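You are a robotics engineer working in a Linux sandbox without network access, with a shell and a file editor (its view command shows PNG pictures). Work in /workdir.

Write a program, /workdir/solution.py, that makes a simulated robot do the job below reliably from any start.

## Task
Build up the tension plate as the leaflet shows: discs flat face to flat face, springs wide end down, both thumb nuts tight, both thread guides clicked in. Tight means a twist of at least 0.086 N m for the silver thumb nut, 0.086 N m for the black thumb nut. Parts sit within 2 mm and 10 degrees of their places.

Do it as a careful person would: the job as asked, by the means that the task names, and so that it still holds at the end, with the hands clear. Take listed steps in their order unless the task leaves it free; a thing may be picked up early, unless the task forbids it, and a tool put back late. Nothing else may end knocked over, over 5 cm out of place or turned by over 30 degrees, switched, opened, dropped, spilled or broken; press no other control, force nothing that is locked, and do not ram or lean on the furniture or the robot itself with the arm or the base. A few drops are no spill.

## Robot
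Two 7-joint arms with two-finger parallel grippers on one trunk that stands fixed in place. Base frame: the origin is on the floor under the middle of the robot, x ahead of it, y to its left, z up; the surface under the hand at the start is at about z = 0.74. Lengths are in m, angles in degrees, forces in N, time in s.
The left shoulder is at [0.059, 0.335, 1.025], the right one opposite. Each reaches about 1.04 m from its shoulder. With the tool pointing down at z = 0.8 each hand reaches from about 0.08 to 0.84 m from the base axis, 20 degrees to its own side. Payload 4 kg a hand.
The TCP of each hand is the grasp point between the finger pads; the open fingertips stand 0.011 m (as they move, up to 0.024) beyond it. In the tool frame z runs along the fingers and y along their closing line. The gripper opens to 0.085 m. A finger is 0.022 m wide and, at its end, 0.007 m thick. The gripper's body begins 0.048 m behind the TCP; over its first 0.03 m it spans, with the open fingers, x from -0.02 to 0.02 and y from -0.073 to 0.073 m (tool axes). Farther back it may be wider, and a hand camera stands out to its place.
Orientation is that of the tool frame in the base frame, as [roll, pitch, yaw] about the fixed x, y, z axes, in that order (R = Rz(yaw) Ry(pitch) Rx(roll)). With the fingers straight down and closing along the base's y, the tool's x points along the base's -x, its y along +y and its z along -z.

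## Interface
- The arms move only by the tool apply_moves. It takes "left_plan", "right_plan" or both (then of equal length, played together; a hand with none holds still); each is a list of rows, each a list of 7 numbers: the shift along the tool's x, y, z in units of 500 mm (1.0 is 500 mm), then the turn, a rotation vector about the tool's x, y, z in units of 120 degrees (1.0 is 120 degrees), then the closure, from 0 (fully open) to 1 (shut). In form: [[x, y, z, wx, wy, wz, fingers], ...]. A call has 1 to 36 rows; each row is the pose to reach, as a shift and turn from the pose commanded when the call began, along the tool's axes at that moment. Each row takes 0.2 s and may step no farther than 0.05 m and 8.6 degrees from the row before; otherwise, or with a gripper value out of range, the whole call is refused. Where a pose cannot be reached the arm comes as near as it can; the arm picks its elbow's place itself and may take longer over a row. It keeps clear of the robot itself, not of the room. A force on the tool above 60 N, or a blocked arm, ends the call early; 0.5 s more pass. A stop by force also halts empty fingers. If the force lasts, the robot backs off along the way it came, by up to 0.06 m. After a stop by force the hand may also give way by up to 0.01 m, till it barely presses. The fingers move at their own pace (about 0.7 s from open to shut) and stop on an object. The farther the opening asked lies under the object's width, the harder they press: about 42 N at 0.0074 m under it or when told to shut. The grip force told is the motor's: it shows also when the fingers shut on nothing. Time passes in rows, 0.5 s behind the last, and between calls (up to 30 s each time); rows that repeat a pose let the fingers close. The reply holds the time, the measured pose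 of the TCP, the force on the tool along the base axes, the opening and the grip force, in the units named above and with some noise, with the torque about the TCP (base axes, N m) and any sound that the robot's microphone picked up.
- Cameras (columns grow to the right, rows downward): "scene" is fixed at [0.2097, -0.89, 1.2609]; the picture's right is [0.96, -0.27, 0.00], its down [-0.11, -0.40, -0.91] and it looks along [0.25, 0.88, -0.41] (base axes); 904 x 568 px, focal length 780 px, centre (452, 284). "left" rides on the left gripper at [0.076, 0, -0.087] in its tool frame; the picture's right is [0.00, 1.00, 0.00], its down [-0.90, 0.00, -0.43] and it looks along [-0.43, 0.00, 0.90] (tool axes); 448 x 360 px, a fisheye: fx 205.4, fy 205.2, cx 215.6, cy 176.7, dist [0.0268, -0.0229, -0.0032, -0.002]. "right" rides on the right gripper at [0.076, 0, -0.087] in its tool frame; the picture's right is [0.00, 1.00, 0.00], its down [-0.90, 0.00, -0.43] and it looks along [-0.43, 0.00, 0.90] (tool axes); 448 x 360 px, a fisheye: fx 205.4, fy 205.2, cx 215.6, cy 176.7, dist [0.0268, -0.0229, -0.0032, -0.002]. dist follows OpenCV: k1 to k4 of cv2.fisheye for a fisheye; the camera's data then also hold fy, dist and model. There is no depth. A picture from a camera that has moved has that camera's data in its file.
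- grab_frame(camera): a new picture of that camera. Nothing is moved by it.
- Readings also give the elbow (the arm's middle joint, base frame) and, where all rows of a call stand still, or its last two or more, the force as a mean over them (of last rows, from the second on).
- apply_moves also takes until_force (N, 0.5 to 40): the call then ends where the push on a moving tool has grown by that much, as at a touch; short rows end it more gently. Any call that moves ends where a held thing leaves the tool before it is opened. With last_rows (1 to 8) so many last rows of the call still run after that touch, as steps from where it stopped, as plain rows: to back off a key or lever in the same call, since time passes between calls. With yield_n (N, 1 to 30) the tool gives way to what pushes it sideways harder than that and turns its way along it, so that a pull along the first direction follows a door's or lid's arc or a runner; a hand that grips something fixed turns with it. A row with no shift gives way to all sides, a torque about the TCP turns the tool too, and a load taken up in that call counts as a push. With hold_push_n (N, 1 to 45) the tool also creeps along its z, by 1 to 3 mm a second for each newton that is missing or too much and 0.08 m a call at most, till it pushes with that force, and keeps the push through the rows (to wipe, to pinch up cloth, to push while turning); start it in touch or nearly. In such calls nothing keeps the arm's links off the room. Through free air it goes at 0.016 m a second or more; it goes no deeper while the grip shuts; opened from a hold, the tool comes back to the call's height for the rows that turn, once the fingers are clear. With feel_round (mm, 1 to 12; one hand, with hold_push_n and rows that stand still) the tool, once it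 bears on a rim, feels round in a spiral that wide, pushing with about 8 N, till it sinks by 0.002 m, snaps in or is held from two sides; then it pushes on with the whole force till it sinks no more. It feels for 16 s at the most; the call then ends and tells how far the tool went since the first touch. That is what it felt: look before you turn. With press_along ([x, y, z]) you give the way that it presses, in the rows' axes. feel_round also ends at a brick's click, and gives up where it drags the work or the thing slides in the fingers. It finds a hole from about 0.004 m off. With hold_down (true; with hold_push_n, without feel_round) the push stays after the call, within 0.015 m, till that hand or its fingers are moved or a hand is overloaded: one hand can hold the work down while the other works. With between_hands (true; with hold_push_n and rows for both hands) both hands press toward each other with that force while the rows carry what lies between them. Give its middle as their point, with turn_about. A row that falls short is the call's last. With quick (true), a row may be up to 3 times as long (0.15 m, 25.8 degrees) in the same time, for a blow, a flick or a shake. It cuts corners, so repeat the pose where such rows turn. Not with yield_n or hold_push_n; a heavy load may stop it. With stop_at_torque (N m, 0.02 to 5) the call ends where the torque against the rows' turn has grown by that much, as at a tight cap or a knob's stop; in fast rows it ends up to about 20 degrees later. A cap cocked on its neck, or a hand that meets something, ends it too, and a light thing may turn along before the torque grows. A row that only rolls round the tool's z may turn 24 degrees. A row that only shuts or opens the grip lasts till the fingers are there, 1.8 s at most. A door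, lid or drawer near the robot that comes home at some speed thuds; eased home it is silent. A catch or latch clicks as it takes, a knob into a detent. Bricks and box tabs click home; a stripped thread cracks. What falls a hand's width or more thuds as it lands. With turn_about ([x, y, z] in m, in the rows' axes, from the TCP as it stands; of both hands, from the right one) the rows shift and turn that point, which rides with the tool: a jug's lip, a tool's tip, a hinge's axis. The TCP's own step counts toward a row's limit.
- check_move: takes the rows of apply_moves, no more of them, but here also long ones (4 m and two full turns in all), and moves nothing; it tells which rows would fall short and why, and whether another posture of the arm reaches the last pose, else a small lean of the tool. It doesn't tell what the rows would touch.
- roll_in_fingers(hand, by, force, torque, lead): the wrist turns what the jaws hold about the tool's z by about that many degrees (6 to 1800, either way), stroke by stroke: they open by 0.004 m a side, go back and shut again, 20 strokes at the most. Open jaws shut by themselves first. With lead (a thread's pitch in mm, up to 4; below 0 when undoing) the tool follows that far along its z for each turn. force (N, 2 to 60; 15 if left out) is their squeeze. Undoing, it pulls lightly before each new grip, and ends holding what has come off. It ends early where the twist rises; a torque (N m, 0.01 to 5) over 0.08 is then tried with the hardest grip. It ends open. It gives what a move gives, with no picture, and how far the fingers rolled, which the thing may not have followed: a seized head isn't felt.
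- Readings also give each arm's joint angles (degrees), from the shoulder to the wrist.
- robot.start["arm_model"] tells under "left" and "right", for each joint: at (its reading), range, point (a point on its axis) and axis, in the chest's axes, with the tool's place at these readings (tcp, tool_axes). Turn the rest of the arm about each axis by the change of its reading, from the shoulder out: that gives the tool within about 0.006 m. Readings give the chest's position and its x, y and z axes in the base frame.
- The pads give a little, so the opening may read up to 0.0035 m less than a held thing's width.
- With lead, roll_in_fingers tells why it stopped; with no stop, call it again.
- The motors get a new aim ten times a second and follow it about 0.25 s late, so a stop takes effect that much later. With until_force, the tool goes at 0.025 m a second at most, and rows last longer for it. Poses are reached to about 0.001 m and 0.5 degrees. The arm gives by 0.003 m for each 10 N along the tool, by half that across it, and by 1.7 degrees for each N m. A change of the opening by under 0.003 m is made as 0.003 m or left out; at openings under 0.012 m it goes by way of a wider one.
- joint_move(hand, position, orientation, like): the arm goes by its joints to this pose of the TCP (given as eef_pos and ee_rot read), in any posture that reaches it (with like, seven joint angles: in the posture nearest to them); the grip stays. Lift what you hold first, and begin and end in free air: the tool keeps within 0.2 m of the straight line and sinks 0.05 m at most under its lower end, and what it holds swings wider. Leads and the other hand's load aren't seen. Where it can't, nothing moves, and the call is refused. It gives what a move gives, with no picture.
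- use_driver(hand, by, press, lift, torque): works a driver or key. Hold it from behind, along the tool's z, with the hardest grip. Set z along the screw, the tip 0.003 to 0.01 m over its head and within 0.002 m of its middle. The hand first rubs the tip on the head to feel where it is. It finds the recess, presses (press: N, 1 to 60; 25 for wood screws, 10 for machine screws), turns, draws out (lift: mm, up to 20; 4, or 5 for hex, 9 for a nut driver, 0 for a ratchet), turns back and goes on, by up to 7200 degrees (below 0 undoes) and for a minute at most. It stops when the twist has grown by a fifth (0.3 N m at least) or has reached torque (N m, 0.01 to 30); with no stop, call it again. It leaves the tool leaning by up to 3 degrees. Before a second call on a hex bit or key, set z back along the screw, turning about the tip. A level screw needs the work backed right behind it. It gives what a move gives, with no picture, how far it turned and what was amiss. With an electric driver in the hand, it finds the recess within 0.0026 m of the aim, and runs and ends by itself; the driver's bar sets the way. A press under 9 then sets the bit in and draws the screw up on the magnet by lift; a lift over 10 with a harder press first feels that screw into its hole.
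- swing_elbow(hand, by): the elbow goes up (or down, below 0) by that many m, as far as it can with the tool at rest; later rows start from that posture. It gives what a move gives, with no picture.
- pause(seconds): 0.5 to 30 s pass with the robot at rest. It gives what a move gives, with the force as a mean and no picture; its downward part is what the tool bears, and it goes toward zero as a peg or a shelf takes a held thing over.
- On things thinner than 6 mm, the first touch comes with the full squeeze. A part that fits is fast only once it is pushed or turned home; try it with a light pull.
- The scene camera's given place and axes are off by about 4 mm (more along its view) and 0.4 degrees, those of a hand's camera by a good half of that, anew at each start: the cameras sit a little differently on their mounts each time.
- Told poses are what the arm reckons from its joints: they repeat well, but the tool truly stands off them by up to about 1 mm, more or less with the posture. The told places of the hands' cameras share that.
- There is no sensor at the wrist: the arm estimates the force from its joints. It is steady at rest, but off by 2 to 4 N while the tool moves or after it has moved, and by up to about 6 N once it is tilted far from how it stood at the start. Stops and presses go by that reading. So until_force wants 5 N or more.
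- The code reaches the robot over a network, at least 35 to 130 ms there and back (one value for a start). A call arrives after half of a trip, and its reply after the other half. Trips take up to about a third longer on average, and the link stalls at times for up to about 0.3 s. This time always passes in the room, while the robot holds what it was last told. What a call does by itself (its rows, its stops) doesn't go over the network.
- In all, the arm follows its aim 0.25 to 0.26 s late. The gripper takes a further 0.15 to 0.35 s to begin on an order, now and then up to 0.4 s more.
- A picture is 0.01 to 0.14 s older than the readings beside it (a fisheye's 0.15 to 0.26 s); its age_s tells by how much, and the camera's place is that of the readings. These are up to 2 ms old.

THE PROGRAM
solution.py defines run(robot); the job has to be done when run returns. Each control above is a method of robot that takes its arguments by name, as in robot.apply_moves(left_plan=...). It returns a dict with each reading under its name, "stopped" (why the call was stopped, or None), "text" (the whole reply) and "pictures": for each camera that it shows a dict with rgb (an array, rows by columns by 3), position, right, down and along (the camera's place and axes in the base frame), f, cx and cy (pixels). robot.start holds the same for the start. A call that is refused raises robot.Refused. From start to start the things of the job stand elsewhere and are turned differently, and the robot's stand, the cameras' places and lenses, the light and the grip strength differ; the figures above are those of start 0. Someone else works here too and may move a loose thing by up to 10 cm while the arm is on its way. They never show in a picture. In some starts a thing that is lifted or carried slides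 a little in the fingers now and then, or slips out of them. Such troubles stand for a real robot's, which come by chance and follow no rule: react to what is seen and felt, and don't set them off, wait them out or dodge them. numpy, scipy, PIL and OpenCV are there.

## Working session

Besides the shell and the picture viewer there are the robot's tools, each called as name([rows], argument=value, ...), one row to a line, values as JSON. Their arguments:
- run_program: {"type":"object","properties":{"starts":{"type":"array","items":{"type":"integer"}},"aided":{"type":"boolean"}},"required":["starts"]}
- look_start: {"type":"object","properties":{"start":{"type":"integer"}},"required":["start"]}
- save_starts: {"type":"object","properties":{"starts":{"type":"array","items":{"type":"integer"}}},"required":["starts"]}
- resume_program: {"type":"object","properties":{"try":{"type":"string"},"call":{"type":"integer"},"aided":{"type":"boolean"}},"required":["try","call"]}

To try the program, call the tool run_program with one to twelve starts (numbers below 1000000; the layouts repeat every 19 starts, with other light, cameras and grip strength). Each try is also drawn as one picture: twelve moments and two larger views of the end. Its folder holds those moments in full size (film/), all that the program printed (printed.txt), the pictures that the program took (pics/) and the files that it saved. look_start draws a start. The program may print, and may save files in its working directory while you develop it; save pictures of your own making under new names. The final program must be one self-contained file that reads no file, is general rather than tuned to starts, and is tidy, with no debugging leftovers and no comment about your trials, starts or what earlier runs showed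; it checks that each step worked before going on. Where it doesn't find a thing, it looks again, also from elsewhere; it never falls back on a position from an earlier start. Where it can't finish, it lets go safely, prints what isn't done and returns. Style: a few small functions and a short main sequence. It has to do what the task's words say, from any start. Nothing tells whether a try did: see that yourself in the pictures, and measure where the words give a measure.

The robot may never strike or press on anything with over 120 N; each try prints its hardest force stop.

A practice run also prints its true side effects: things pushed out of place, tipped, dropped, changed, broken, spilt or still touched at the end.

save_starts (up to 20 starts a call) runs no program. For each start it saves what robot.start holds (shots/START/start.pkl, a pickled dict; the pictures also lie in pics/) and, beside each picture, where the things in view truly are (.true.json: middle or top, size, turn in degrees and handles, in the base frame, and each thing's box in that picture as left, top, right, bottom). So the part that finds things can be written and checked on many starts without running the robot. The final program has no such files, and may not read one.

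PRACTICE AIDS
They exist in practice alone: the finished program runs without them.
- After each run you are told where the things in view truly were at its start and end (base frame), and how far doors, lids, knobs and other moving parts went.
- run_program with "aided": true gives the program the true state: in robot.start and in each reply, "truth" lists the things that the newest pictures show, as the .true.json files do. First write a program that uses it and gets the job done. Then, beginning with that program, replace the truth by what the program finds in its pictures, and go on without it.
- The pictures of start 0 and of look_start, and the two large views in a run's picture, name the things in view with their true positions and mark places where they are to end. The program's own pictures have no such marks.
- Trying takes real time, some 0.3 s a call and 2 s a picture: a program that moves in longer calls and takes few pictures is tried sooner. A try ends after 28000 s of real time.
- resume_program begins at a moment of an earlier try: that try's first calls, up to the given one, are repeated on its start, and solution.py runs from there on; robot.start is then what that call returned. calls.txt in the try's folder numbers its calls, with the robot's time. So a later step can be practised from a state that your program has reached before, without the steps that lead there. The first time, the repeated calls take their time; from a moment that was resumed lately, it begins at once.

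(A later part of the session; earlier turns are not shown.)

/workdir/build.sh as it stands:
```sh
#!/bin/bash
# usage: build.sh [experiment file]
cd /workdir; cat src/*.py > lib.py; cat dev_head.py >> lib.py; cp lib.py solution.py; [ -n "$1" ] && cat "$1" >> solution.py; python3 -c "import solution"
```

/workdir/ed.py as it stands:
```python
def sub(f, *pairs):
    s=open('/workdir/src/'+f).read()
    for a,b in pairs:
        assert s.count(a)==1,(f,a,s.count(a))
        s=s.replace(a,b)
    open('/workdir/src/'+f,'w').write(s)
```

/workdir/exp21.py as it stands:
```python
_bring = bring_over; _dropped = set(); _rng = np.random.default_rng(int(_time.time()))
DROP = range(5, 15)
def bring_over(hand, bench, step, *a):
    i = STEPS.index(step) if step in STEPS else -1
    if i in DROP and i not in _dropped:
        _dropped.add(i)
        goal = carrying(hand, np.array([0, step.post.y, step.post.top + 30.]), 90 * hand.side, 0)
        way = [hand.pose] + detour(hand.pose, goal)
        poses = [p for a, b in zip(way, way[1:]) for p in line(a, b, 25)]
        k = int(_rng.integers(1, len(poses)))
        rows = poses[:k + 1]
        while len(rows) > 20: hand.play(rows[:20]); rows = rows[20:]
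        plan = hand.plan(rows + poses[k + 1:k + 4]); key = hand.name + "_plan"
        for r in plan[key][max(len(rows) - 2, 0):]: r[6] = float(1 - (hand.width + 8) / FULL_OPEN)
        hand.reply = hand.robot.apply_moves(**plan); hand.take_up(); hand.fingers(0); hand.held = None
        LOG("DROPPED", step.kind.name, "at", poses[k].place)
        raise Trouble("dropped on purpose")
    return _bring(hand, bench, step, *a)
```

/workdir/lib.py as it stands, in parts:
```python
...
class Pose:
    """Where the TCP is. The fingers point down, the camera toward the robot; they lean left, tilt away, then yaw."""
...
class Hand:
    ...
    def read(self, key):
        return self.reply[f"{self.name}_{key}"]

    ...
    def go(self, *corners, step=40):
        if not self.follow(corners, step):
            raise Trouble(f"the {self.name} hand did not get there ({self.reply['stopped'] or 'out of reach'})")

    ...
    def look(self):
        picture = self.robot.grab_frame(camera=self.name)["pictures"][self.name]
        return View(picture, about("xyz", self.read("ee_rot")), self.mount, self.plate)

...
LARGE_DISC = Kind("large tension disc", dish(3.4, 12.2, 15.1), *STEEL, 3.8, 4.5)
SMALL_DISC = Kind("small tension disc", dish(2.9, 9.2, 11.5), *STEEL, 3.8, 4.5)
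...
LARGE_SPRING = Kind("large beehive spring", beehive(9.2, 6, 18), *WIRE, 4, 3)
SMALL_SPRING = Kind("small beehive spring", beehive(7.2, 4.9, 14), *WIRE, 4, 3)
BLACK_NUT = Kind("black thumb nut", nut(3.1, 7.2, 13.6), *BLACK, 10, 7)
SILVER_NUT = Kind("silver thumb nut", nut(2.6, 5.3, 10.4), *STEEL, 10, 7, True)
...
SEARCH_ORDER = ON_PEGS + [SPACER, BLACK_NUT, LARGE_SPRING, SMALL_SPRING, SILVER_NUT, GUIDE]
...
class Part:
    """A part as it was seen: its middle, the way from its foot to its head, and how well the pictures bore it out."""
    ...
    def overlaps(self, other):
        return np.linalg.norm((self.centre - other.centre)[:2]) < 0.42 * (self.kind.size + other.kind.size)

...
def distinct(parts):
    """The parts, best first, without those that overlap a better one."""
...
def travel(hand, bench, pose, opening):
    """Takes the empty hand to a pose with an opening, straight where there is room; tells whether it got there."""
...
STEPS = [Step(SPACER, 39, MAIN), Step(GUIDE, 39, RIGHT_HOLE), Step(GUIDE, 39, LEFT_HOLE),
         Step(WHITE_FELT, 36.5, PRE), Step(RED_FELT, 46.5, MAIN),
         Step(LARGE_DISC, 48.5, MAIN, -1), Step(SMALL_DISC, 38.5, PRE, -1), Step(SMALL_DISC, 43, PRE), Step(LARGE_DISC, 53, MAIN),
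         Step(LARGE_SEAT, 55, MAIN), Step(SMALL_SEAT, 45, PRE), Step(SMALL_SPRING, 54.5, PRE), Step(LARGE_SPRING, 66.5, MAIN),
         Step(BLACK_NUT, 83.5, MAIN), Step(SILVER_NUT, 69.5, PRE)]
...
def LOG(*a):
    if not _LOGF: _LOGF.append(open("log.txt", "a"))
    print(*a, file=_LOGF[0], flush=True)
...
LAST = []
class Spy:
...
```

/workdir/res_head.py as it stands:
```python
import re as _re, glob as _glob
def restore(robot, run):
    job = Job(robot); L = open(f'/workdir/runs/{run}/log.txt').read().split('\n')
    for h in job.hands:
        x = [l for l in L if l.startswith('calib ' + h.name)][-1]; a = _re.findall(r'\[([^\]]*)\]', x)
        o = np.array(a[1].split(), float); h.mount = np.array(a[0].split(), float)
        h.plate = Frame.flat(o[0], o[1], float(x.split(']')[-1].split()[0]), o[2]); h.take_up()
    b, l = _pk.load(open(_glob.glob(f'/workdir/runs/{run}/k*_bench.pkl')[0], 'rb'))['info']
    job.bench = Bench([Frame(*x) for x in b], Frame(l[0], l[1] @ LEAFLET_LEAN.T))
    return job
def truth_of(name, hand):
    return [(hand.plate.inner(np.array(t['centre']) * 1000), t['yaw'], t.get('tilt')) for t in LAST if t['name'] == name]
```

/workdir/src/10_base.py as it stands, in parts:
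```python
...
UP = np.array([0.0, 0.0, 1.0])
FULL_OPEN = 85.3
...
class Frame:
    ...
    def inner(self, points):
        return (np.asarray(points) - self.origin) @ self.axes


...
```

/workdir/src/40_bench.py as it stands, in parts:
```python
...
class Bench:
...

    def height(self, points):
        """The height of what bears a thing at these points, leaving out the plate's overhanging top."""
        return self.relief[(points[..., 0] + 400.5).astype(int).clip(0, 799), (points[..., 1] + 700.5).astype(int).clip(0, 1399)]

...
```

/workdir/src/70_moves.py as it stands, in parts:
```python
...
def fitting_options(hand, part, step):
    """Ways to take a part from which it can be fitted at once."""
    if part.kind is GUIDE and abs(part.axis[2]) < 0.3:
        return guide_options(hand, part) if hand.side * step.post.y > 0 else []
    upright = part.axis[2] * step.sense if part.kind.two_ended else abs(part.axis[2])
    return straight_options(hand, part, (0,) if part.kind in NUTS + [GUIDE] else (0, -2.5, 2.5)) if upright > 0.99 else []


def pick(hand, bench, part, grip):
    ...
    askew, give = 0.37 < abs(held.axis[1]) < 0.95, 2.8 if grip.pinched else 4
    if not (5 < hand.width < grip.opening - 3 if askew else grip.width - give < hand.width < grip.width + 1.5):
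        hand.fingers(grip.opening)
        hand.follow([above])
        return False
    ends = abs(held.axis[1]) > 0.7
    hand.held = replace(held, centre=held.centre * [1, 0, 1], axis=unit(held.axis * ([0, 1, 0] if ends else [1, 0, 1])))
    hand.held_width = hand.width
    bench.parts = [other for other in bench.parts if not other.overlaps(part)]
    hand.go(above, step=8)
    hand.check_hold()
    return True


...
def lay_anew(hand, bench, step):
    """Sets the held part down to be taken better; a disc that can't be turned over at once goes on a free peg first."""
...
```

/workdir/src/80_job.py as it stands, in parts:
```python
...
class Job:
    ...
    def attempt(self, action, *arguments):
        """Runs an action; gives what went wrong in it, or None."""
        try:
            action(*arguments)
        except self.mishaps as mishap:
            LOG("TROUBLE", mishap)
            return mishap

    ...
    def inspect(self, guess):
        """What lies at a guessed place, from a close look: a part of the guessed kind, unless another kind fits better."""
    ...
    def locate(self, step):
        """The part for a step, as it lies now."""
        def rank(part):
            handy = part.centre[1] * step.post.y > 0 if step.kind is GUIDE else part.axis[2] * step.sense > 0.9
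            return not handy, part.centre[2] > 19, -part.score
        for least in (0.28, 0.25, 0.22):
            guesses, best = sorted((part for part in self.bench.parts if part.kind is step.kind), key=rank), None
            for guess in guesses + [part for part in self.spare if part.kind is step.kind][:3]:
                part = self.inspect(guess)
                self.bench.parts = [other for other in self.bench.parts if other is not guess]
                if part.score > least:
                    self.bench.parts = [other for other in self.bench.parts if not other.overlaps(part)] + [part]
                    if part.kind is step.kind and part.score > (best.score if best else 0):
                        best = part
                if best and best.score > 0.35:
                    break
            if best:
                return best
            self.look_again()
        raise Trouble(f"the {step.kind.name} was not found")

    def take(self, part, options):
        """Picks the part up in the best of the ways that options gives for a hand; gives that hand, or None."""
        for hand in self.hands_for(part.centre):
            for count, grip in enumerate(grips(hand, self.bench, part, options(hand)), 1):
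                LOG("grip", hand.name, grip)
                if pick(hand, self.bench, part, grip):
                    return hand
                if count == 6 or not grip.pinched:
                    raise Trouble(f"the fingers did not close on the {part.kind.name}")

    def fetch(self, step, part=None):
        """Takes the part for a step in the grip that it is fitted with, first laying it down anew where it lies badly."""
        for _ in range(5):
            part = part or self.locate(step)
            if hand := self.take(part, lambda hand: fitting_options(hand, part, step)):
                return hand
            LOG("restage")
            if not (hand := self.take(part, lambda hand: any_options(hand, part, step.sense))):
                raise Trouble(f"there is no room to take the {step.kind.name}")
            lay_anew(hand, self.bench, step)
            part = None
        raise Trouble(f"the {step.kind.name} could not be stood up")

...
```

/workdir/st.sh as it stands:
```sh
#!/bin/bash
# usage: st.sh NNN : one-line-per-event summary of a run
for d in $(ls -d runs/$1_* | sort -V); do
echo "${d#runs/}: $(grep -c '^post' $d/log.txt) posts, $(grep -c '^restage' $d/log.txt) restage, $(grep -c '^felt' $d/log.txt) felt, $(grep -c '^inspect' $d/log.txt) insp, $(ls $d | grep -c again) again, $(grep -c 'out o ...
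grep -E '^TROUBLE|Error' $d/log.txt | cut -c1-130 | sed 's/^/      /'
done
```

```bash
cd /workdir && awk '/yaw=-45/{c++} c==2' runs/030_start1/log.txt | head -16 | sed -E 's/ j \[[^]]*\]//' | cut -c1-165; python3 - <<'EOF'
import cv2,glob
f=sorted(glob.glob('/workdir/runs/030_start1/pics/*.png')); print(f[:6])
im=cv2.imread(f[1]); cv2.imwrite('/tmp/a.png',cv2.resize(im,None,fx=2,fy=2,interpolation=cv2.INTER_CUBIC))
EOF
```

```text
grip right Grip(pose=Pose(place=array([ -60.04, -188.43,   35.97]), yaw=-45, tilt=0, lean=0.0), width=np.float64(30.2), opening=np.float64(44.19169690430085), way=ar
#129 t=911.6 apply r n=7  [0.4197, -0.1387, 0.8015] [179.9, 0.1, 135.0] F [0.2, 1.9, 0.4] w 0.0445 0.1 
#130 t=912.8 apply r n=3  [0.4197, -0.1387, 0.8015] [179.9, 0.1, 135.0] F [0.3, 1.8, 0.4] w 0.0445 0.1 
#131 t=915.6 apply r n=11 {'until_force': 9} [0.4201, -0.1388, 0.7759] [179.9, 0.1, 135.0] F [-1.0, -0.1, 0.0] w 0.0445 0.1 
#132 t=917.1 apply r n=7 {'until_force': 6} [0.4208, -0.1383, 0.7719] [179.9, 0.1, 135.0] F [-0.4, -0.6, 1.0] w 0.0445 0.5 stopped in row 5 (right hand): the force o
#133 t=918.9 apply r n=3 {'hold_push_n': 14} [0.421, -0.1381, 0.7717] [180.0, 0.1, 135.0] F [-3.5, -1.7, 13.6] w 0.0452 3.6 
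#134 t=921.2 apply r n=6 {'hold_push_n': 14} [0.4207, -0.1384, 0.7736] [179.9, 0.1, 135.0] F [-3.0, -3.0, 13.7] w 0.0283 5.9 
#135 t=923.8 apply r n=10  [0.4205, -0.1385, 0.7836] [179.9, 0.1, 135.0] F [0.5, -0.2, -1.4] w 0.0283 4.7 
#136 t=925.0 apply r n=3  [0.4204, -0.1385, 0.7836] [179.9, 0.1, 135.0] F [0.4, -0.2, -1.5] w 0.0283 4.6 
width 28.299999999999997 30.2
#137 t=927.0 apply r n=7  [0.4205, -0.1385, 0.8005] [179.9, 0.1, 135.0] F [0.1, -1.3, -1.2] w 0.0283 4.6 
RESULT None (array([ -61.81, -186.67,   11.95]), -9.0, 180)
#138 t=929.8 apply r n=15 {'until_force': 6} [0.4199, -0.1385, 0.7737] [180.0, 0.1, 135.0] F [-0.4, -1.2, 0.9] w 0.0283 5.2 stopped in row 11 (right hand): the force
#139 t=931.3 apply r n=3  [0.4199, -0.1385, 0.7737] [180.0, 0.1, 135.0] F [-0.1, -0.9, -0.3] w 0.0359 0.1 
#140 t=933.9 apply r n=10  [0.4195, -0.1387, 0.8237] [179.9, 0.1, 135.0] F [0.6, -0.8, 0.7] w 0.0359 0.0 
#141 look right
['/workdir/runs/030_start1/pics/438_right.png', '/workdir/runs/030_start1/pics/509_right.png', '/workdir/runs/030_start1/pics/583_right.png', '/workdir/runs/030_start1/pics/652_right.png', '/workdir/runs/030_start1/pics/723_right.png']
```

View /tmp/a.png

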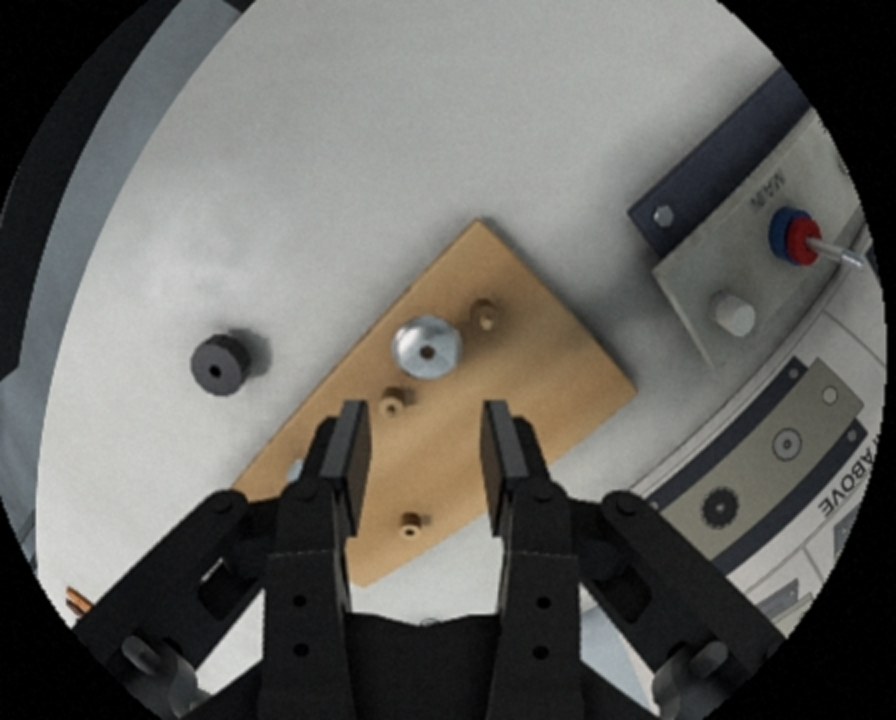

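```bash
cd /workdir && sed -i 's/if count == 6 or not grip.pinched/if count == 8 or not grip.pinched/' src/80_job.py && cat res_head.py > exp26.py && cat >> exp26.py <<'EOF'
def stock_by_truth(job):
    B = job.bench; seen = {}
    for h in job.hands:
        travel(h, B, Pose(np.array([-120., 100 * h.side, 200]), 90 * h.side), FULL_OPEN); h.look()
        for t in LAST:
            k = [k for k in SEARCH_ORDER if k.name == t['name']]
            if k: seen[tuple(t['centre'])] = Part(k[0], h.plate.inner(np.array(t['centre']) * 1000), UP * (-1 if t.get('tilt', 0) > 90 else 1), 1)
    B.parts = distinct(seen.values())
def trial(job, kind, g, sense):
    B = job.bench; step = replace(next(s for s in STEPS if s.kind is kind), sense=sense)
    mine = min((p for p in B.parts if p.kind is kind), key=lambda p: np.linalg.norm(p.centre[:2] - g))
    B.parts.remove(mine); B.parts.append(mine)
    def locate(step):
        guess = B.parts.pop(); part = job.inspect(guess); B.parts.append(part)
        LOG("TRUE", min(truth_of(kind.name, job.hands[0]), key=lambda t: np.linalg.norm(t[0] - part.centre), default=None)); return part
    job.locate = locate; job.todo = [step]
    LOG("=====", kind.name, sense)
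    t = job.attempt(job.fetch, step); LOG("RESULT", t); job.attempt(job.let_go)
def run(robot):
    robot = Spy(robot); job = restore(robot, '021_start39')
    for h in job.hands: h.opening = h.width
    stock_by_truth(job)
    for kind, g, sense in ((LARGE_DISC, (-120, -30), 1), (SMALL_DISC, (-170, -50), 1), (LARGE_DISC, (-170, 50), -1), (SMALL_DISC, (-99, -80), -1)):
        trial(job, kind, g, sense)
EOF
./build.sh exp26.py; cat > sh.sh <<'EOF'
#!/bin/bash
# usage: sh.sh RUN [width] : compact non-call log
grep -v -E '^#.*look|^stock|^calib|^peg|^plate|^leaflet|^restage' runs/$1/log.txt | awk '!/^#/ || /heard|left the tool|force on the tool (rose|above|exceed)|blocked/' | sed -E 's/np.(float|int)64//g; s/array//g; s/; the commanded pose.*//; s/ j \[[^]]*\]//; s/([0-9]\.[0-9])[0-9]{1,}/\1/g; s/ +/ /g; s/Grip\(pose=Pose\(place=//; s/, width=.*opening=/ o/; s/, way=.*pinched=/ /; s/^(#[0-9]*) t=.*\] w /\1 w /; s/[()]//g; s/\[ /[/g; s/ \]/]/g' | cut -c1-${2:-150}
EOF
chmod +x sh.sh
```

```text
(no output)
```

resume_program(try="021_start39", call=188, aided=true)

```text
start 39: the program ran to its end; ended at 1033 s after 313 calls; force stops 0; side effects: none; picture: runs/031_start39/film.png
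truly, at the start (base frame, m): white felt washer middle [0.405, 0.416, 0.762], turned 101.0 degrees; small tension disc middle [0.416, 0.361, 0.759], turned 101.0 degrees; small tension disc middle [0.426, 0.306, 0.762], turned 101.0 degrees; small spring seat middle [0.436, 0.251, 0.762], turned 101.0 degrees; small beehive spring middle [0.33, 0.265, 0.747], turned -5.0 degrees; blue spacer barrel middle [0.384, 0.065, 0.745], turned 41.0 degrees; red felt washer middle [0.42, -0.11, 0.762], turned 92.0 degrees; large tension disc middle [0.422, -0.166, 0.759], turned 92.0 degrees; large tension disc middle [0.424, -0.222, 0.762], turned 92.0 degrees; large spring seat middle [0.426, -0.278, 0.762], turned 92.0 degrees; large beehive spring middle [0.599, -0.317, 0.749], turned -44.0 degrees; silver thumb nut middle [0.323, 0.054, 0.748], turned 60.0 degrees; thread guide middle [0.361, 0.132, 0.747], turned 104.0 degrees; black thumb nut middle [0.355, -0.211, 0.748], turned 108.0 degrees; thread guide middle [0.319, -0.069, 0.747], turned 7.0 degrees; leaflet middle [0.62, 0.048, 0.887], turned -86.0 degrees
truly, at the end (base frame, m): white felt washer middle [0.405, 0.416, 0.762], turned 101.0 degrees; small tension disc middle [0.294, -0.011, 0.742], turned 97.0 degrees; small tension disc middle [0.308, -0.001, 0.745], turned 91.0 degrees; small spring seat middle [0.436, 0.251, 0.762], turned 101.0 degrees; small beehive spring middle [0.33, 0.265, 0.747], turned -5.0 degrees; blue spacer barrel middle [0.384, 0.065, 0.745], turned 41.0 degrees; red felt washer middle [0.421, -0.106, 0.762], turned 91.0 degrees; large tension disc middle [0.36, 0.02, 0.742], turned -126.0 degrees; large tension disc middle [0.436, 0.188, 0.742], turned -99.0 degrees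; large spring seat middle [0.424, -0.273, 0.762], turned 91.0 degrees; large beehive spring middle [0.599, -0.317, 0.749], turned -44.0 degrees; silver thumb nut middle [0.323, 0.054, 0.748], turned 60.0 degrees; thread guide middle [0.277, 0.107, 0.747], turned -167.0 degrees; black thumb nut middle [0.355, -0.211, 0.748], turned 108.0 degrees; thread guide middle [0.319, -0.069, 0.747], turned 7.0 degrees; peg board middle [0.452, -0.189, 0.752], turned -89.0 degrees
```

```bash
cd /workdir && ./sh.sh 031_start39
```

```text
===== large tension disc 1
inspect large tension disc [-118.8 -31.9 2.3] 1.0 -> [-119.8 -31.5 2.0] [0. 0. -1.] 0.6
TRUE [-119.4 , -31.5, 2.1], 90.0, 180
grip right [-119.8, -31.5, 26.2], yaw=-110, tilt=0, lean=0 o44.1 True
#26 w 0.0 0.1 stopped in row 7 right hand: the held thing left the tool
width 25.2 30.2
grip right [-119.8, -31.5, 26.2], yaw=-120, tilt=0, lean=0 o44.1 True
width 27.9 30.2
over -90 0.0
sunk 4.8 of 4.5
inspect large tension disc [-58.2 -214.6 22.] 1.0 -> [-58.2 -216.1 19.9] [0. 0. -1.] 0.8
TRUE [-57.5, -215.6 , 19.1], 126.0, 180
grip right [-58.2, -204. , 33.5], yaw=-90, tilt=50, lean=0 o44.1 False
width 28.2 30.2
inspect large tension disc [-119.8 -30.5 15.1] 1.0 -> [-119.5 -34.1 2.0] [0. 0. 1.] 0.6
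TRUE [-119.4 , -33.5, 2.1], -126.0, 0
grip right [-119.5, -34.1, 25.0], yaw=-90, tilt=0, lean=0.0 o44.1 False
width 28.2 30.2
RESULT None
===== small tension disc 1
inspect small tension disc [-169.8 -49.9 2.3] 1.0 -> [-171.3 -49.4 2.0] [0. 0. -1.] 0.5
TRUE [-170.4, -49.4, 2.1], 98.0, 180
grip right [-171.3, -49.4, 26.7], yaw=-110, tilt=0, lean=0 o36.9 True
#109 w 0.0 0.0 stopped in row 6 right hand: the held thing left the tool
width 17.9 23.0
grip right [-171.3, -49.4, 26.7], yaw=-120, tilt=0, lean=0 o36.9 True
#120 w 0.0 0.2 stopped in row 7 right hand: the held thing left the tool
width 17.9 23.0
grip right [-171.3, -49.4, 26.7], yaw=-100, tilt=0, lean=0 o36.9 True
#131 w 0.0 0.1 stopped in row 7 right hand: the held thing left the tool
width 17.9 23.0
grip right [-171.3, -49.4, 26.7], yaw=-130, tilt=0, lean=0 o36.9 True
#142 w 0.0 0.0 stopped in row 7 right hand: the held thing left the tool
width 17.9 23.0
grip right [-171.3, -49.4, 26.7], yaw=-90, tilt=0, lean=0 o36.9 True
width 21.6 23.0
over -90 0.0
#157 w 0.0 0.1 stopped in row 4 right hand: the held thing left the tool
TROUBLE the right hand did not get there stopped in row 4 right hand: the held thing left the tool
RESULT the right hand did not get there stopped in row 4 right hand: the held thing left the tool
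===== large tension disc -1
inspect large tension disc [-169.8 49.0 2.3] 1.0 -> [-170.9 49.4 2.0] [0. 0. 1.] 0.7
TRUE [-170.3, 49.5, 2.1], 90.0, 0
grip left [-171.9, 52.4, 25.9], yaw=110, tilt=10, lean=0 o44.1 False
width 30.0 30.2
over 90 10.0
sunk 5.5 of 5.5
inspect large tension disc [-53.9 255.2 22.] 1.0 -> [-54.4 254.5 22.0] [0. 0. 1.] 0.8
TRUE [-54.1, 254.4 , 22.1], 70.0, 0
grip left [-49.3, 240.7, 36.1], yaw=110, tilt=50, lean=0 o44.1 False
width 29.3 30.2
#199 w 0.0 20.1 stopped in row 19 left hand: the held thing left the tool
TROUBLE the left hand did not get there stopped in row 19 left hand: the held thing left the tool
RESULT the left hand did not get there stopped in row 19 left hand: the held thing left the tool
===== small tension disc -1
inspect small tension disc [-98.8 -80.9 2.3] 1.0 -> [-99.6 -80.2 2.0] [0. 0. 1.] 0.6
TRUE [-99.4, -80.5, 2.1], 99.0, 0
grip right [-100.7, -83.1, 26.4], yaw=-110, tilt=10, lean=0 o36.9 False
width 22.4 23.0
over -90 10.0
sunk 5.4 of 5.5
inspect small tension disc [-58.2 -214.6 22.] 1.0 -> [-58.2 -214.5 22.0] [0. 0. 1.] 0.7
TRUE [-57.5, -214.6 , 22.1], 121.0, 0
grip right [-58.2, -199.4, 36.4], yaw=-90, tilt=50, lean=0 o36.9 False
width 22.4 23.0
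inspect small tension disc [-170.4 -49.7 14.7] 1.0 -> [-169.7 -57.8 5.1] [-0.2 -0. -0.9] 0.5
TRUE [-169.4, -57.4, 5.1], -120.0, 167
grip right [-170.1, -57.8, 25.2], yaw=-180, tilt=0, lean=0 o36.9 False
width 22.7 23.0
inspect small tension disc [-169.9 -49.9 8.1] 1.0 -> [-169.9 -49.7 5.4] [-0.3 -0.0 -0.9] 0.5
TRUE [-169.4, -49.4, 5.1], -30.0, 167
grip right [-170.4, -49.9, 25.5], yaw=-160, tilt=0, lean=0 o36.9 False
width 22.7 23.0
inspect small tension disc [-170.3 -49.9 8.6] 1.0 -> [-171.6 -50.0 5.1] [-0.2 -0.2 -0.9] 0.5
TRUE [-171.4, -49.4, 5.1], 42.0, 167
grip right [-171.9, -50.4, 25.2], yaw=-140, tilt=0, lean=0 o37.0 False
width 22.4 23.0
TROUBLE the small tension disc could not be stood up
RESULT the small tension disc could not be stood up
```

```bash
cd /workdir && python3 - <<'EOF'
from ed import sub
sub('70_moves.py',('''    bench.parts = [other for other in bench.parts if not other.overlaps(part)]
    hand.go(above''','''    hand.go(above'''))
sub('40_bench.py',('''    def height(self, points):''','''    def forget(self, part):
        self.parts = [other for other in self.parts if not other.overlaps(part)]

    def height(self, points):'''))
sub('80_job.py',
('''                    self.bench.parts = [other for other in self.bench.parts if not other.overlaps(part)] + [part]
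''','''                    self.bench.forget(part)
                    self.bench.parts.append(part)
'''),
('''fitting_options(hand, part, step)):
                return hand
''','''fitting_options(hand, part, step)):
                self.bench.forget(part)
                return hand
'''),
('''            lay_anew(hand, self.bench, step)
''','''            lay_anew(hand, self.bench, step)
            self.bench.forget(part)
'''))
s=open('exp26.py').read()
s=s[:s.index("    for kind, g, sense in ((LARGE_DISC")]+'''    for kind, g in ((BLACK_NUT, (-125, -260)), (SILVER_NUT, (-157, 4)), (LARGE_SPRING, (120, -370)), (SMALL_SPRING, (-150, 215))):
        for sense in (-1, 1):
            trial(job, kind, g, sense); g = job.bench.parts[-1].centre[:2]
'''
s=s.replace("Pose(np.array([-120., 100 * h.side, 200]), 90 * h.side)","Pose(np.array([-60., 200 * h.side, 250]), 90 * h.side)")
open('exp27.py','w').write(s)
EOF
./build.sh exp27.py
```

```text
(no output)
```

resume_program(try="021_start39", call=188, aided=true)

```text
start 39: the program ran to its end; ended at 1093 s after 342 calls; force stops 0; side effects: none; picture: runs/032_start39/film.png
truly, at the start (base frame, m): white felt washer middle [0.405, 0.416, 0.762], turned 101.0 degrees; small tension disc middle [0.416, 0.361, 0.759], turned 101.0 degrees; small tension disc middle [0.426, 0.306, 0.762], turned 101.0 degrees; small spring seat middle [0.436, 0.251, 0.762], turned 101.0 degrees; small beehive spring middle [0.33, 0.265, 0.747], turned -5.0 degrees; blue spacer barrel middle [0.384, 0.065, 0.745], turned 41.0 degrees; red felt washer middle [0.42, -0.11, 0.762], turned 92.0 degrees; large tension disc middle [0.422, -0.166, 0.759], turned 92.0 degrees; large tension disc middle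 [0.424, -0.222, 0.762], turned 92.0 degrees; large spring seat middle [0.426, -0.278, 0.762], turned 92.0 degrees; large beehive spring middle [0.599, -0.317, 0.749], turned -44.0 degrees; silver thumb nut middle [0.323, 0.054, 0.748], turned 60.0 degrees; thread guide middle [0.361, 0.132, 0.747], turned 104.0 degrees; black thumb nut middle [0.355, -0.211, 0.748], turned 108.0 degrees; thread guide middle [0.319, -0.069, 0.747], turned 7.0 degrees; leaflet middle [0.62, 0.048, 0.887], turned -86.0 degrees
truly, at the end (base frame, m): white felt washer middle [0.405, 0.416, 0.762], turned 101.0 degrees; small tension disc middle [0.309, 0.0, 0.742], turned 98.0 degrees; small tension disc middle [0.38, -0.031, 0.742], turned 99.0 degrees; small spring seat middle [0.436, 0.251, 0.762], turned 101.0 degrees; small beehive spring middle [0.477, 0.173, 0.747], turned -67.0 degrees; blue spacer barrel middle [0.384, 0.065, 0.745], turned 41.0 degrees; red felt washer middle [0.42, -0.11, 0.762], turned 92.0 degrees; large tension disc middle [0.36, 0.018, 0.742], turned 90.0 degrees; large tension disc middle [0.308, 0.097, 0.742], turned 91.0 degrees; large spring seat middle [0.426, -0.278, 0.762], turned 92.0 degrees; large beehive spring middle [0.319, 0.15, 0.749], turned 158.0 degrees; silver thumb nut middle [0.323, 0.054, 0.748], turned 60.0 degrees; thread guide middle [0.361, 0.132, 0.747], turned 104.0 degrees; black thumb nut middle [0.338, 0.076, 0.748], turned -72.0 degrees; thread guide middle [0.319, -0.069, 0.747], turned 7.0 degrees; peg board middle [0.45, 0.339, 0.752], turned -79.0 degrees
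```

```bash
cd /workdir && ./sh.sh 032_start39 | sed -E 's/inspect.*-> /I /; s/lean=/l/; s/ False//' | tr '\n' '|' | sed 's/=====/\n=====/g'
```

```text
===== black thumb nut -1|I [-125.1 -261.0 8.5] [0. 0. 1.] 0.7|TRUE [-124.6, -260.5, 8.1], 108.0, 0|grip right [-123.0, -249.2, 25.2], yaw=-100, tilt=50, l0 o41.1|width 26.4 27.2|#28 w 0.0 21.4 stopped in row 16 right hand: the held thing left the tool|TROUBLE the right hand did not get there stopped in row 16 right hand: the held thing left the tool|RESULT the right hand did not get there stopped in row 16 right hand: the held thing left the tool|
===== black thumb nut 1|I [-97.1 -261.6 16.4] [0.8 0.0 0.5] -0.6|TRUE [-141.3, 24.4, 8.1], -72.0, 180|grip right [-90.1, -261.5, 33.1], yaw=-180, tilt=20, l0 o41.4|width 0.0 27.2|TROUBLE the fingers did not close on the black thumb nut|RESULT the fingers did not close on the black thumb nut|
===== silver thumb nut -1|I [-156.8 4.5 8.5] [0. 0. 1.] 0.7|TRUE [-156.3, 4.5 , 8.1], 60.0, 0|grip left [-152.6, -6.9, 25.5], yaw=110, tilt=50, l0 o34.7|TROUBLE the fingers met something beside the silver thumb nut|RESULT the fingers met something beside the silver thumb nut|
===== silver thumb nut 1|I [-156.8 4.3 8.5] [0. 0. 1.] 0.7|TRUE [-156.3, 4.5 , 8.1], 60.0, 0|grip left [-156.8 , 4.3, 27.2], yaw=90, tilt=0, l0.0 o34.7|TROUBLE the fingers met something beside the silver thumb nut|RESULT the fingers met something beside the silver thumb nut|
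===== large beehive spring -1|I [118.8 -366.6 9.] [0. 0. 1.] 0.5|TRUE [119.2, -366.7, 9.1], -44.0, 0|grip right [115.5, -357.5, 26.3], yaw=-70, tilt=40, l0 o32.3|width 17.5 18.4|I [-159.6 98.6 7.8] [0.0 -0.9 -0.2] 0.5|TRUE [-159.2, 99.5 , 7.1], 32.0, 103|grip left [-161.3, 110.6, 29.1], yaw=280, tilt=20, l0 o32.8|width 17.9 18.4|I [-78.9 111.0 9.] [0. 0. -1.] 0.6|TRUE [-78.2, 111.4, 9.1], -95.0, 180|grip left [-78.9, 111.0, 35.3], yaw=90, tilt=0, l0.0 o32.3|width 18.9 18.4|RESULT None|
===== large beehive spring 1|I [-160.3 99.8 9.] [0. 0. -1.] 0.6|TRUE [-160.2, 100.5 , 9.1], -133.0, 180|grip left [-149.8, 87.3 , 27.7], yaw=130, tilt=50, l0 o32.3|width 18.9 18.4|I [-78.4 106.5 7.9] [0.2 -0.9 -0.2] 0.5|TRUE [-77.2, 107.4, 7.1], -158.0, 103|grip left [-76.2 , 101.1, 27.6], yaw=110, tilt=30, l0 o32.7|width 17.5 18.4|I [-150.8 122.2 9.] [0. 0. 1.] 0.6|TRUE [-150.2, 122.4, 9.1], 157.0, 0|grip left [-150.8, 122.2, 25.3], yaw=90, tilt=0, l0.0 o32.3|width 17.5 18.4|RESULT None|
===== small beehive spring -1|I [-149.6 215.8 7.] [0. 0. 1.] 0.6|TRUE [-149.1, 215.4, 7.1], -5.0, 0|grip left [-146.3, 206.7, 26.4], yaw=110, tilt=40, l0 o28.3|width 13.7 14.4|I [-70.6 91.7 7.] [0. 0. 1.] 0.5|TRUE [-70.2, 91.4, 7.1], -13.0, 0|grip left [-73.9, 82.6, 26.4], yaw=70, tilt=40, l0 o28.3|width 13.2 14.4|I [-95.6 130.8 6.5] [-0.4 0.8 -0.0] 0.5|TRUE [-95.2, 131.4, 6.1], 4.0, 100|grip left [-90.4, 121.6, 27.7], yaw=120, tilt=20, l0 o28.7|width 13.7 14.4|I [-141.1 150.1 7.] [0. 0. -1.] 0.6|TRUE [-140.2, 150.4, 7.1], -68.0, 180|grip left [-141.1, 150.1, 31.4], yaw=90, tilt=0, l0.0 o28.3|width 13.7 14.4|RESULT None|
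===== small beehive spring 1|I [-81.3 109.9 7.] [0. 0. -1.] 0.4|TRUE [-2.2, 123.3, 7.1], -67.0, 180|grip left [-83.7, 96.4 , 26.4], yaw=80, tilt=40, l0 o28.2|width 0.0 14.4|TROUBLE the fingers did not close on the small beehive spring|RESULT the fingers did not close on the small beehive spring|
```

```bash
cd /workdir && cp -r src old/src_033 && ./build.sh exp21.py
```

```text
(no output)
```

run_program(starts=[1,2,6,7], aided=true)

```text
start 1: the program ran to its end; ended at 2605 s after 1325 calls; force stops 0; side effects: none; picture: runs/033_start1/film.png
truly, at the start (base frame, m): white felt washer middle [0.405, 0.416, 0.762], turned 101.0 degrees; small tension disc middle [0.416, 0.361, 0.759], turned 101.0 degrees; small tension disc middle [0.426, 0.306, 0.762], turned 101.0 degrees; small spring seat middle [0.436, 0.251, 0.762], turned 101.0 degrees; small beehive spring middle [0.33, 0.265, 0.747], turned -5.0 degrees; blue spacer barrel middle [0.384, 0.065, 0.745], turned 41.0 degrees; red felt washer middle [0.42, -0.11, 0.762], turned 92.0 degrees; large tension disc middle [0.422, -0.166, 0.759], turned 92.0 degrees; large tension disc middle [0.424, -0.222, 0.762], turned 92.0 degrees; large spring seat middle [0.426, -0.278, 0.762], turned 92.0 degrees; large beehive spring middle [0.599, -0.317, 0.749], turned -44.0 degrees; silver thumb nut middle [0.323, 0.054, 0.748], turned 60.0 degrees; thread guide middle [0.361, 0.132, 0.747], turned 104.0 degrees; black thumb nut middle [0.355, -0.211, 0.748], turned 108.0 degrees; thread guide middle [0.319, -0.069, 0.747], turned 7.0 degrees; leaflet middle [0.62, 0.048, 0.887], turned -86.0 degrees
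truly, at the end (base frame, m): small tension disc middle [0.48, 0.083, 0.778], turned 91.0 degrees; small tension disc middle [0.479, 0.083, 0.783], turned 66.0 degrees; small spring seat middle [0.435, 0.248, 0.762], turned 101.0 degrees; small beehive spring middle [0.33, 0.265, 0.747], turned -5.0 degrees; blue spacer barrel middle [0.48, 0.017, 0.779], turned 40.0 degrees; large tension disc middle [0.479, 0.017, 0.788], turned 90.0 degrees; large tension disc middle [0.541, 0.037, 0.742], turned -33.0 degrees; large spring seat middle [0.426, -0.278, 0.762], turned 92.0 degrees; large beehive spring middle [0.599, -0.317, 0.749], turned -44.0 degrees; silver thumb nut middle [0.323, 0.054, 0.748], turned 60.0 degrees; thread guide middle [0.48, 0.132, 0.779], turned 91.0 degrees; black thumb nut middle [0.355, -0.211, 0.748], turned 108.0 degrees; thread guide middle [0.48, -0.032, 0.779], turned -89.0 degrees; peg board middle [0.448, 0.336, 0.752], turned -79.0 degrees; peg board middle [0.453, -0.193, 0.752], turned -88.0 degrees; orange heel lift middle [0.341, -0.76, 0.744], turned -84.0 degrees
Stopped, because there is no room to take the large tension disc. Not done: large tension disc at the main post; large spring seat at the main post

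start 2: the program ran to its end; ended at 4119 s after 2257 calls; force stops 0; side effects: none; picture: runs/033_start2/film.png
truly, at the start (base frame, m): white felt washer middle [0.372, 0.318, 0.762], turned 80.0 degrees; small tension disc middle [0.362, 0.263, 0.759], turned 80.0 degrees; small tension disc middle [0.352, 0.208, 0.762], turned 80.0 degrees; small spring seat middle [0.343, 0.153, 0.762], turned 80.0 degrees; small beehive spring middle [0.502, 0.313, 0.747], turned -139.0 degrees; blue spacer barrel middle [0.382, -0.069, 0.745], turned -148.0 degrees; red felt washer middle [0.436, -0.174, 0.762], turned 93.0 degrees; large tension disc middle [0.439, -0.23, 0.759], turned 93.0 degrees; large tension disc middle [0.443, -0.286, 0.762], turned 93.0 degrees; large spring seat middle [0.446, -0.342, 0.762], turned 93.0 degrees; large beehive spring middle [0.375, -0.222, 0.749], turned 8.0 degrees; silver thumb nut middle [0.429, 0.443, 0.748], turned 150.0 degrees; thread guide middle [0.351, -0.02, 0.747], turned -155.0 degrees; black thumb nut middle [0.29, -0.162, 0.748], turned -104.0 degrees; thread guide middle [0.374, -0.149, 0.747], turned -4.0 degrees; leaflet middle [0.622, -0.056, 0.887], turned -90.0 degrees
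truly, at the end (base frame, m): small tension disc middle [0.479, 0.033, 0.778], turned 125.0 degrees; small tension disc middle [0.479, 0.033, 0.783], turned 98.0 degrees; small spring seat middle [0.479, 0.033, 0.785], turned -22.0 degrees; small beehive spring middle [0.463, 0.097, 0.747], turned 127.0 degrees; blue spacer barrel middle [0.48, -0.033, 0.779], turned -149.0 degrees; large tension disc middle [0.48, -0.033, 0.788], turned 71.0 degrees; large tension disc middle [0.48, -0.033, 0.793], turned -88.0 degrees; large spring seat middle [0.479, -0.033, 0.794], turned 114.0 degrees; large beehive spring middle [0.375, -0.222, 0.749], turned 8.0 degrees; silver thumb nut middle [0.429, 0.443, 0.748], turned 150.0 degrees; thread guide middle [0.48, -0.082, 0.779], turned -91.0 degrees; black thumb nut middle [0.29, -0.162, 0.748], turned -104.0 degrees; thread guide middle [0.48, 0.082, 0.779], turned 87.0 degrees; peg board middle [0.387, 0.23, 0.752], turned -100.0 degrees; peg board middle [0.471, -0.256, 0.752], turned -87.0 degrees
Stopped, because there is no room to take the small beehive spring. Not done: small beehive spring at the pre-tension post; large beehive spring at the main post

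start 6: the program ran to its end; ended at 3875 s after 2001 calls; force stops 0; side effects: none; picture: runs/033_start6/film.png
truly, at the start (base frame, m): white felt washer middle [0.493, 0.313, 0.762], turned 103.0 degrees; small tension disc middle [0.506, 0.258, 0.759], turned 103.0 degrees; small tension disc middle [0.519, 0.204, 0.762], turned 103.0 degrees; small spring seat middle [0.532, 0.149, 0.762], turned 103.0 degrees; blue spacer barrel middle [0.627, -0.344, 0.745], turned -112.0 degrees; red felt washer middle [0.499, -0.204, 0.762], turned 90.0 degrees; large tension disc middle [0.499, -0.26, 0.759], turned 90.0 degrees; large tension disc middle [0.499, -0.316, 0.762], turned 90.0 degrees; large spring seat middle [0.499, -0.372, 0.762], turned 90.0 degrees; large beehive spring middle [0.582, -0.138, 0.749], turned -155.0 degrees; silver thumb nut middle [0.413, 0.097, 0.748], turned -166.0 degrees; thread guide middle [0.491, 0.067, 0.747], turned -35.0 degrees; black thumb nut middle [0.417, -0.288, 0.748], turned -23.0 degrees; thread guide middle [0.4, -0.016, 0.747], turned -24.0 degrees; peg board middle [0.542, 0.238, 0.752], turned -77.0 degrees; peg board middle [0.529, -0.288, 0.752], turned -90.0 degrees
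truly, at the end (base frame, m): small tension disc middle [0.507, 0.261, 0.761], turned 79.0 degrees; small tension disc middle [0.581, 0.033, 0.778], turned -91.0 degrees; small spring seat middle [0.533, 0.147, 0.762], turned 104.0 degrees; small beehive spring middle [0.579, 0.314, 0.757], turned 138.0 degrees; blue spacer barrel middle [0.58, -0.032, 0.779], turned -113.0 degrees; large tension disc middle [0.58, -0.033, 0.788], turned 90.0 degrees; large tension disc middle [0.499, -0.316, 0.762], turned 90.0 degrees; large spring seat middle [0.498, -0.372, 0.762], turned 90.0 degrees; large beehive spring middle [0.582, -0.138, 0.749], turned -155.0 degrees; silver thumb nut middle [0.413, 0.097, 0.748], turned -166.0 degrees; thread guide middle [0.58, 0.082, 0.779], turned 89.0 degrees; black thumb nut middle [0.417, -0.288, 0.748], turned -23.0 degrees; thread guide middle [0.58, -0.082, 0.779], turned -89.0 degrees; peg board middle [0.529, -0.288, 0.752], turned -90.0 degrees; peg board middle [0.542, 0.236, 0.752], turned -76.0 degrees
Stopped, because there is no room to take the small tension disc. Not done: small tension disc at the pre-tension post; large tension disc at the main post

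start 7: the program ran to its end; ended at 5693 s after 3413 calls; force stops 0; side effects: none; picture: runs/033_start7/film.png
truly, at the start (base frame, m): white felt washer middle [0.421, 0.306, 0.762], turned 85.0 degrees; small tension disc middle [0.417, 0.25, 0.759], turned 85.0 degrees; small tension disc middle [0.412, 0.195, 0.762], turned 85.0 degrees; small spring seat middle [0.408, 0.139, 0.762], turned 85.0 degrees; small beehive spring middle [0.574, 0.071, 0.747], turned -83.0 degrees; blue spacer barrel middle [0.386, -0.432, 0.745], turned -66.0 degrees; red felt washer middle [0.381, -0.133, 0.762], turned 95.0 degrees; large tension disc middle [0.387, -0.189, 0.759], turned 95.0 degrees; large tension disc middle [0.392, -0.244, 0.762], turned 95.0 degrees; large spring seat middle [0.397, -0.3, 0.762], turned 95.0 degrees; large beehive spring middle [0.608, -0.483, 0.749], turned -94.0 degrees; silver thumb nut middle [0.46, 0.066, 0.748], turned -151.0 degrees; thread guide middle [0.448, -0.044, 0.747], turned 135.0 degrees; black thumb nut middle [0.344, -0.376, 0.748], turned -131.0 degrees; thread guide middle [0.577, -0.31, 0.747], turned 72.0 degrees; peg board middle [0.419, -0.214, 0.752], turned -85.0 degrees
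truly, at the end (base frame, m): small tension disc middle [0.531, -0.017, 0.778], turned 90.0 degrees; small tension disc middle [0.53, -0.017, 0.783], turned 67.0 degrees; small spring seat middle [0.459, 0.062, 0.759], turned 61.0 degrees; small beehive spring middle [0.574, 0.071, 0.747], turned -83.0 degrees; blue spacer barrel middle [0.53, -0.083, 0.779], turned -67.0 degrees; large tension disc middle [0.53, -0.083, 0.788], turned 91.0 degrees; large tension disc middle [0.53, -0.083, 0.793], turned -161.0 degrees; large spring seat middle [0.53, -0.083, 0.794], turned -159.0 degrees; large beehive spring middle [0.608, -0.483, 0.749], turned -94.0 degrees; silver thumb nut middle [0.46, 0.066, 0.748], turned -151.0 degrees; thread guide middle [0.53, 0.032, 0.779], turned 85.0 degrees; black thumb nut middle [0.344, -0.376, 0.748], turned -131.0 degrees; thread guide middle [0.53, -0.132, 0.779], turned -93.0 degrees; peg board middle [0.419, -0.214, 0.752], turned -85.0 degrees; peg board middle [0.445, 0.219, 0.752], turned -95.0 degrees
Stopped, because the small spring seat was not found. Not done: small spring seat at the pre-tension post; small beehive spring at the pre-tension post
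```

```bash
cd /workdir && ./st.sh 033 | grep -v 'on purpose'
```

```text
033_start1: 21 posts, 11 restage, 2 felt, 23 insp, 13 again, 0 short, 0 thud, t=#1325 t=2605 END cpu 1821.
      TROUBLE there is no room to take the large tension disc
      TROUBLE there is no room to take the large tension disc
      TROUBLE there is no room to take the large tension disc
      TROUBLE there is no room to take the large tension disc
      TROUBLE there is no room to take the large tension disc
      TROUBLE there is no room to take the large tension disc
      TROUBLE there is no room to take the large tension disc
      TROUBLE there is no room to take the large tension disc
      TROUBLE there is no room to take the large tension disc
      TROUBLE there is no room to take the large tension disc
033_start2: 27 posts, 9 restage, 1 felt, 68 insp, 21 again, 0 short, 3 thud, t=#2257 t=4118 END cpu 2203.
      TROUBLE there is no room to take the small beehive spring
      TROUBLE there is no room to take the small beehive spring
      TROUBLE there is no room to take the small beehive spring
      TROUBLE there is no room to take the small beehive spring
      TROUBLE there is no room to take the small beehive spring
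      TROUBLE there is no room to take the small beehive spring
      TROUBLE there is no room to take the small beehive spring
      TROUBLE there is no room to take the small beehive spring
      TROUBLE there is no room to take the small beehive spring
      TROUBLE there is no room to take the small beehive spring
033_start6: 19 posts, 11 restage, 2 felt, 49 insp, 22 again, 0 short, 0 thud, t=#2001 t=3874 END cpu 1408.
      TROUBLE there is no room to take the small tension disc
      TROUBLE there is no room to take the small tension disc
      TROUBLE the fingers did not close on the small tension disc
      TROUBLE there is no room to take the small tension disc
      TROUBLE the fingers did not close on the small tension disc
      TROUBLE there is no room to take the small tension disc
      TROUBLE there is no room to take the small tension disc
      TROUBLE there is no room to take the small tension disc
      TROUBLE the fingers did not close on the small tension disc
      TROUBLE there is no room to take the small tension disc
      TROUBLE there is no room to take the small tension disc
033_start7: 26 posts, 2 restage, 3 felt, 70 insp, 44 again, 0 short, 2 thud, t=#3413 t=5692 END cpu 658.7
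      TROUBLE the fingers did not close on the small tension disc
      TROUBLE the small spring seat was not found
      TROUBLE the small spring seat was not found
      TROUBLE the small spring seat was not found
      TROUBLE the small spring seat was not found
      TROUBLE the small spring seat was not found
      TROUBLE the small spring seat was not found
      TROUBLE the small spring seat was not found
      TROUBLE the small spring seat was not found
      TROUBLE the small spring seat was not found
      TROUBLE the small spring seat was not found
```

```bash
cd /workdir; for s in 1 2 6; do echo "--- $s"; ./sh.sh 033_start$s 130 | grep -v -E '^post|^width|^sunk|^over|on purpose' | awk '/DROPPED/{n=0; delete a} {a[n++]=$0} END{for(i=0;i<n && i<'$([ $s = 6 ] && echo 22 || echo 5)';i++) print a[i]}'; done; echo; grep -h DROPPED runs/033*/log.txt | wc -l; for f in runs/01[6-9]*/log.txt runs/03[12]*/log.txt; do grep -H -B4 'left the tool;' $f | grep -v look | grep -E '^[^ ]*[-:]#[0-9]* t=' | tail -2 | sed -E 's/runs.//; s/.log.txt//; s/\] \[.*\] w/] w/; s/ j \[[^]]*\]//; s/\(.*//' ; done | cut -c1-130
```

```text
--- 1
DROPPED large tension disc at [0. -33.0 132.9]
inspect large tension disc [60.7 -12.5 2.0] 0.5 -> [61.1 -12.7 2.0] [0. 0. -1.] 0.6
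TROUBLE there is no room to take the large tension disc
inspect large tension disc [60.9 -12.3 2.0] 0.4 -> [61.0 -12.5 2.0] [0. 0. -1.] 0.6
TROUBLE there is no room to take the large tension disc
--- 2
DROPPED small beehive spring at [-20. 79.9 140.]
inspect small beehive spring [-45.4 458.4 7.1] 0.1 -> [-41.9 457.0 6.6] [0.5 0.8 -0.0] 0.2
inspect small beehive spring [16.4 -17.6 41.0] 0.1 -> [29.6 -14.1 14.3] [-0.9 -0. -0.1] 0.1
inspect small beehive spring [35.7 -78.3 15.1] 0.1 -> [39.0 -74.7 14.3] [-0.9 -0.2 0.1] 0.0
inspect small beehive spring [-17.5 97.1 7.] 0.3 -> [-17.0 97. 7.] [0. 0. 1.] 0.3
--- 6
DROPPED small tension disc at [-74.2 258.4 120.7]
inspect small tension disc [-149.3 102.6 11.4] 0.3 -> large tension disc [-167.4 98.1 2.0] [0. 0. 1.] 0.3
inspect small tension disc [-60.7 203.8 22.0] 0.7 -> [-60.9 204.0 22.0] [0. 0. 1.] 0.7
grip left [-60.9, 189. , 36.4], yaw=90, tilt=50, lean=0 o36.9 False
inspect small tension disc [-100.2 0.3 12.3] 1.0 -> [-102.3 10.1 2.0] [0. 0. -1.] 0.7
grip left [-102.3, 10.1, 26.4], yaw=90, tilt=0, lean=0.0 o36.9 True
felt 32.9 [1.2 -0.]
===== small tension disc at the pre-tension post
inspect small tension disc [-76.9 349.2 11.4] 0.3 -> [-75.9 348.6 11.5] [-0.2 0.9 -0.1] 0.1
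inspect small tension disc [-20.5 31.8 45.3] 0.3 -> large tension disc [0.4 33.1 36.0] [0. 0. 1.] 0.4
inspect small tension disc [9.7 -102.6 11.4] 0.2 -> silver thumb nut [1.6 -84.9 42.5] [0. 0. 1.] 0.2
inspect small tension disc [20.8 -19.7 45.3] 0.3 -> [6.0 -25.3 43.0] [-0.5 -0.6 0.4] 0.3
inspect small tension disc [42. 105.4 11.3] 0.2 -> [42.8 109.4 11.5] [-1. 0. -0.0] 0.2
inspect small tension disc [1.3 315.8 12.0] 0.1 -> [8.1 320.8 11.1] [1. 0. 0.0] 0.2
TROUBLE there is no room to take the small tension disc
inspect small tension disc [-20.5 34.7 45.3] 0.2 -> large tension disc [0.4 33.1 36.0] [0. 0. 1.] 0.4
inspect small tension disc [-152.7 108.4 11.4] 0.3 -> silver thumb nut [-167.4 97.3 8.5] [0. 0. 1.] 0.7
inspect small tension disc [41.6 104.3 11.3] 0.3 -> [42.9 104.8 11.5] [-1. 0. -0.0] 0.2
inspect small tension disc [20.7 -23.8 45.4] 0.3 -> [4.5 -24.0 42.9] [-0.4 -0.7 0.4] 0.3
inspect small tension disc [202.9 -191.8 2.0] 0.2 -> [204.6 -197.5 10.6] [-0.8 -0. -0.5] 0.6
TROUBLE there is no room to take the small tension disc
inspect small tension disc [41.8 105.5 11.3] 0.2 -> [42.7 102.7 11.5] [-1. 0. -0.0] 0.2

19
016_start11-#515 t=1011.3 apply l n=8  [0.3283, -0.0219, 0.7901] w 0.0187 30.7 
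016_start11:#516 t=1013.6 apply l n=16  [0.435, -0.0707, 0.8797] w 0.0 24.4 heard: thud | stopped in row 9 
019_start22-#608 t=1093.6 apply r n=8  [0.5778, -0.2544, 0.7921] w 0.0276 24.7 
019_start22:#610 t=1097.2 apply r n=24  [0.5109, -0.1835, 0.8798] w 0.0 19.1 heard: thud | stopped in row 16 
019_start26-#742 t=1354.7 apply r n=3  [0.3446, -0.3751, 0.7676] w 0.0277 34.6 
019_start26:#743 t=1356.3 apply r n=8  [0.3442, -0.3755, 0.7927] w 0.0 28.3 stopped in row 7 
031_start39-#197 t=778.1 apply l n=8  [0.4295, 0.3004, 0.7984] w 0.0293 26.4 
031_start39:#199 t=782.6 apply l n=24  [0.3456, 0.0956, 0.8792] w 0.0 20.1 stopped in row 19 
032_start39-#27 t=399.7 apply r n=24  [0.3184, 0.13, 0.8802] w 0.0256 26.7 
032_start39:#28 t=403.5 apply r n=16  [0.318, 0.1299, 0.781] w 0.0 21.4 stopped in row 16 
```

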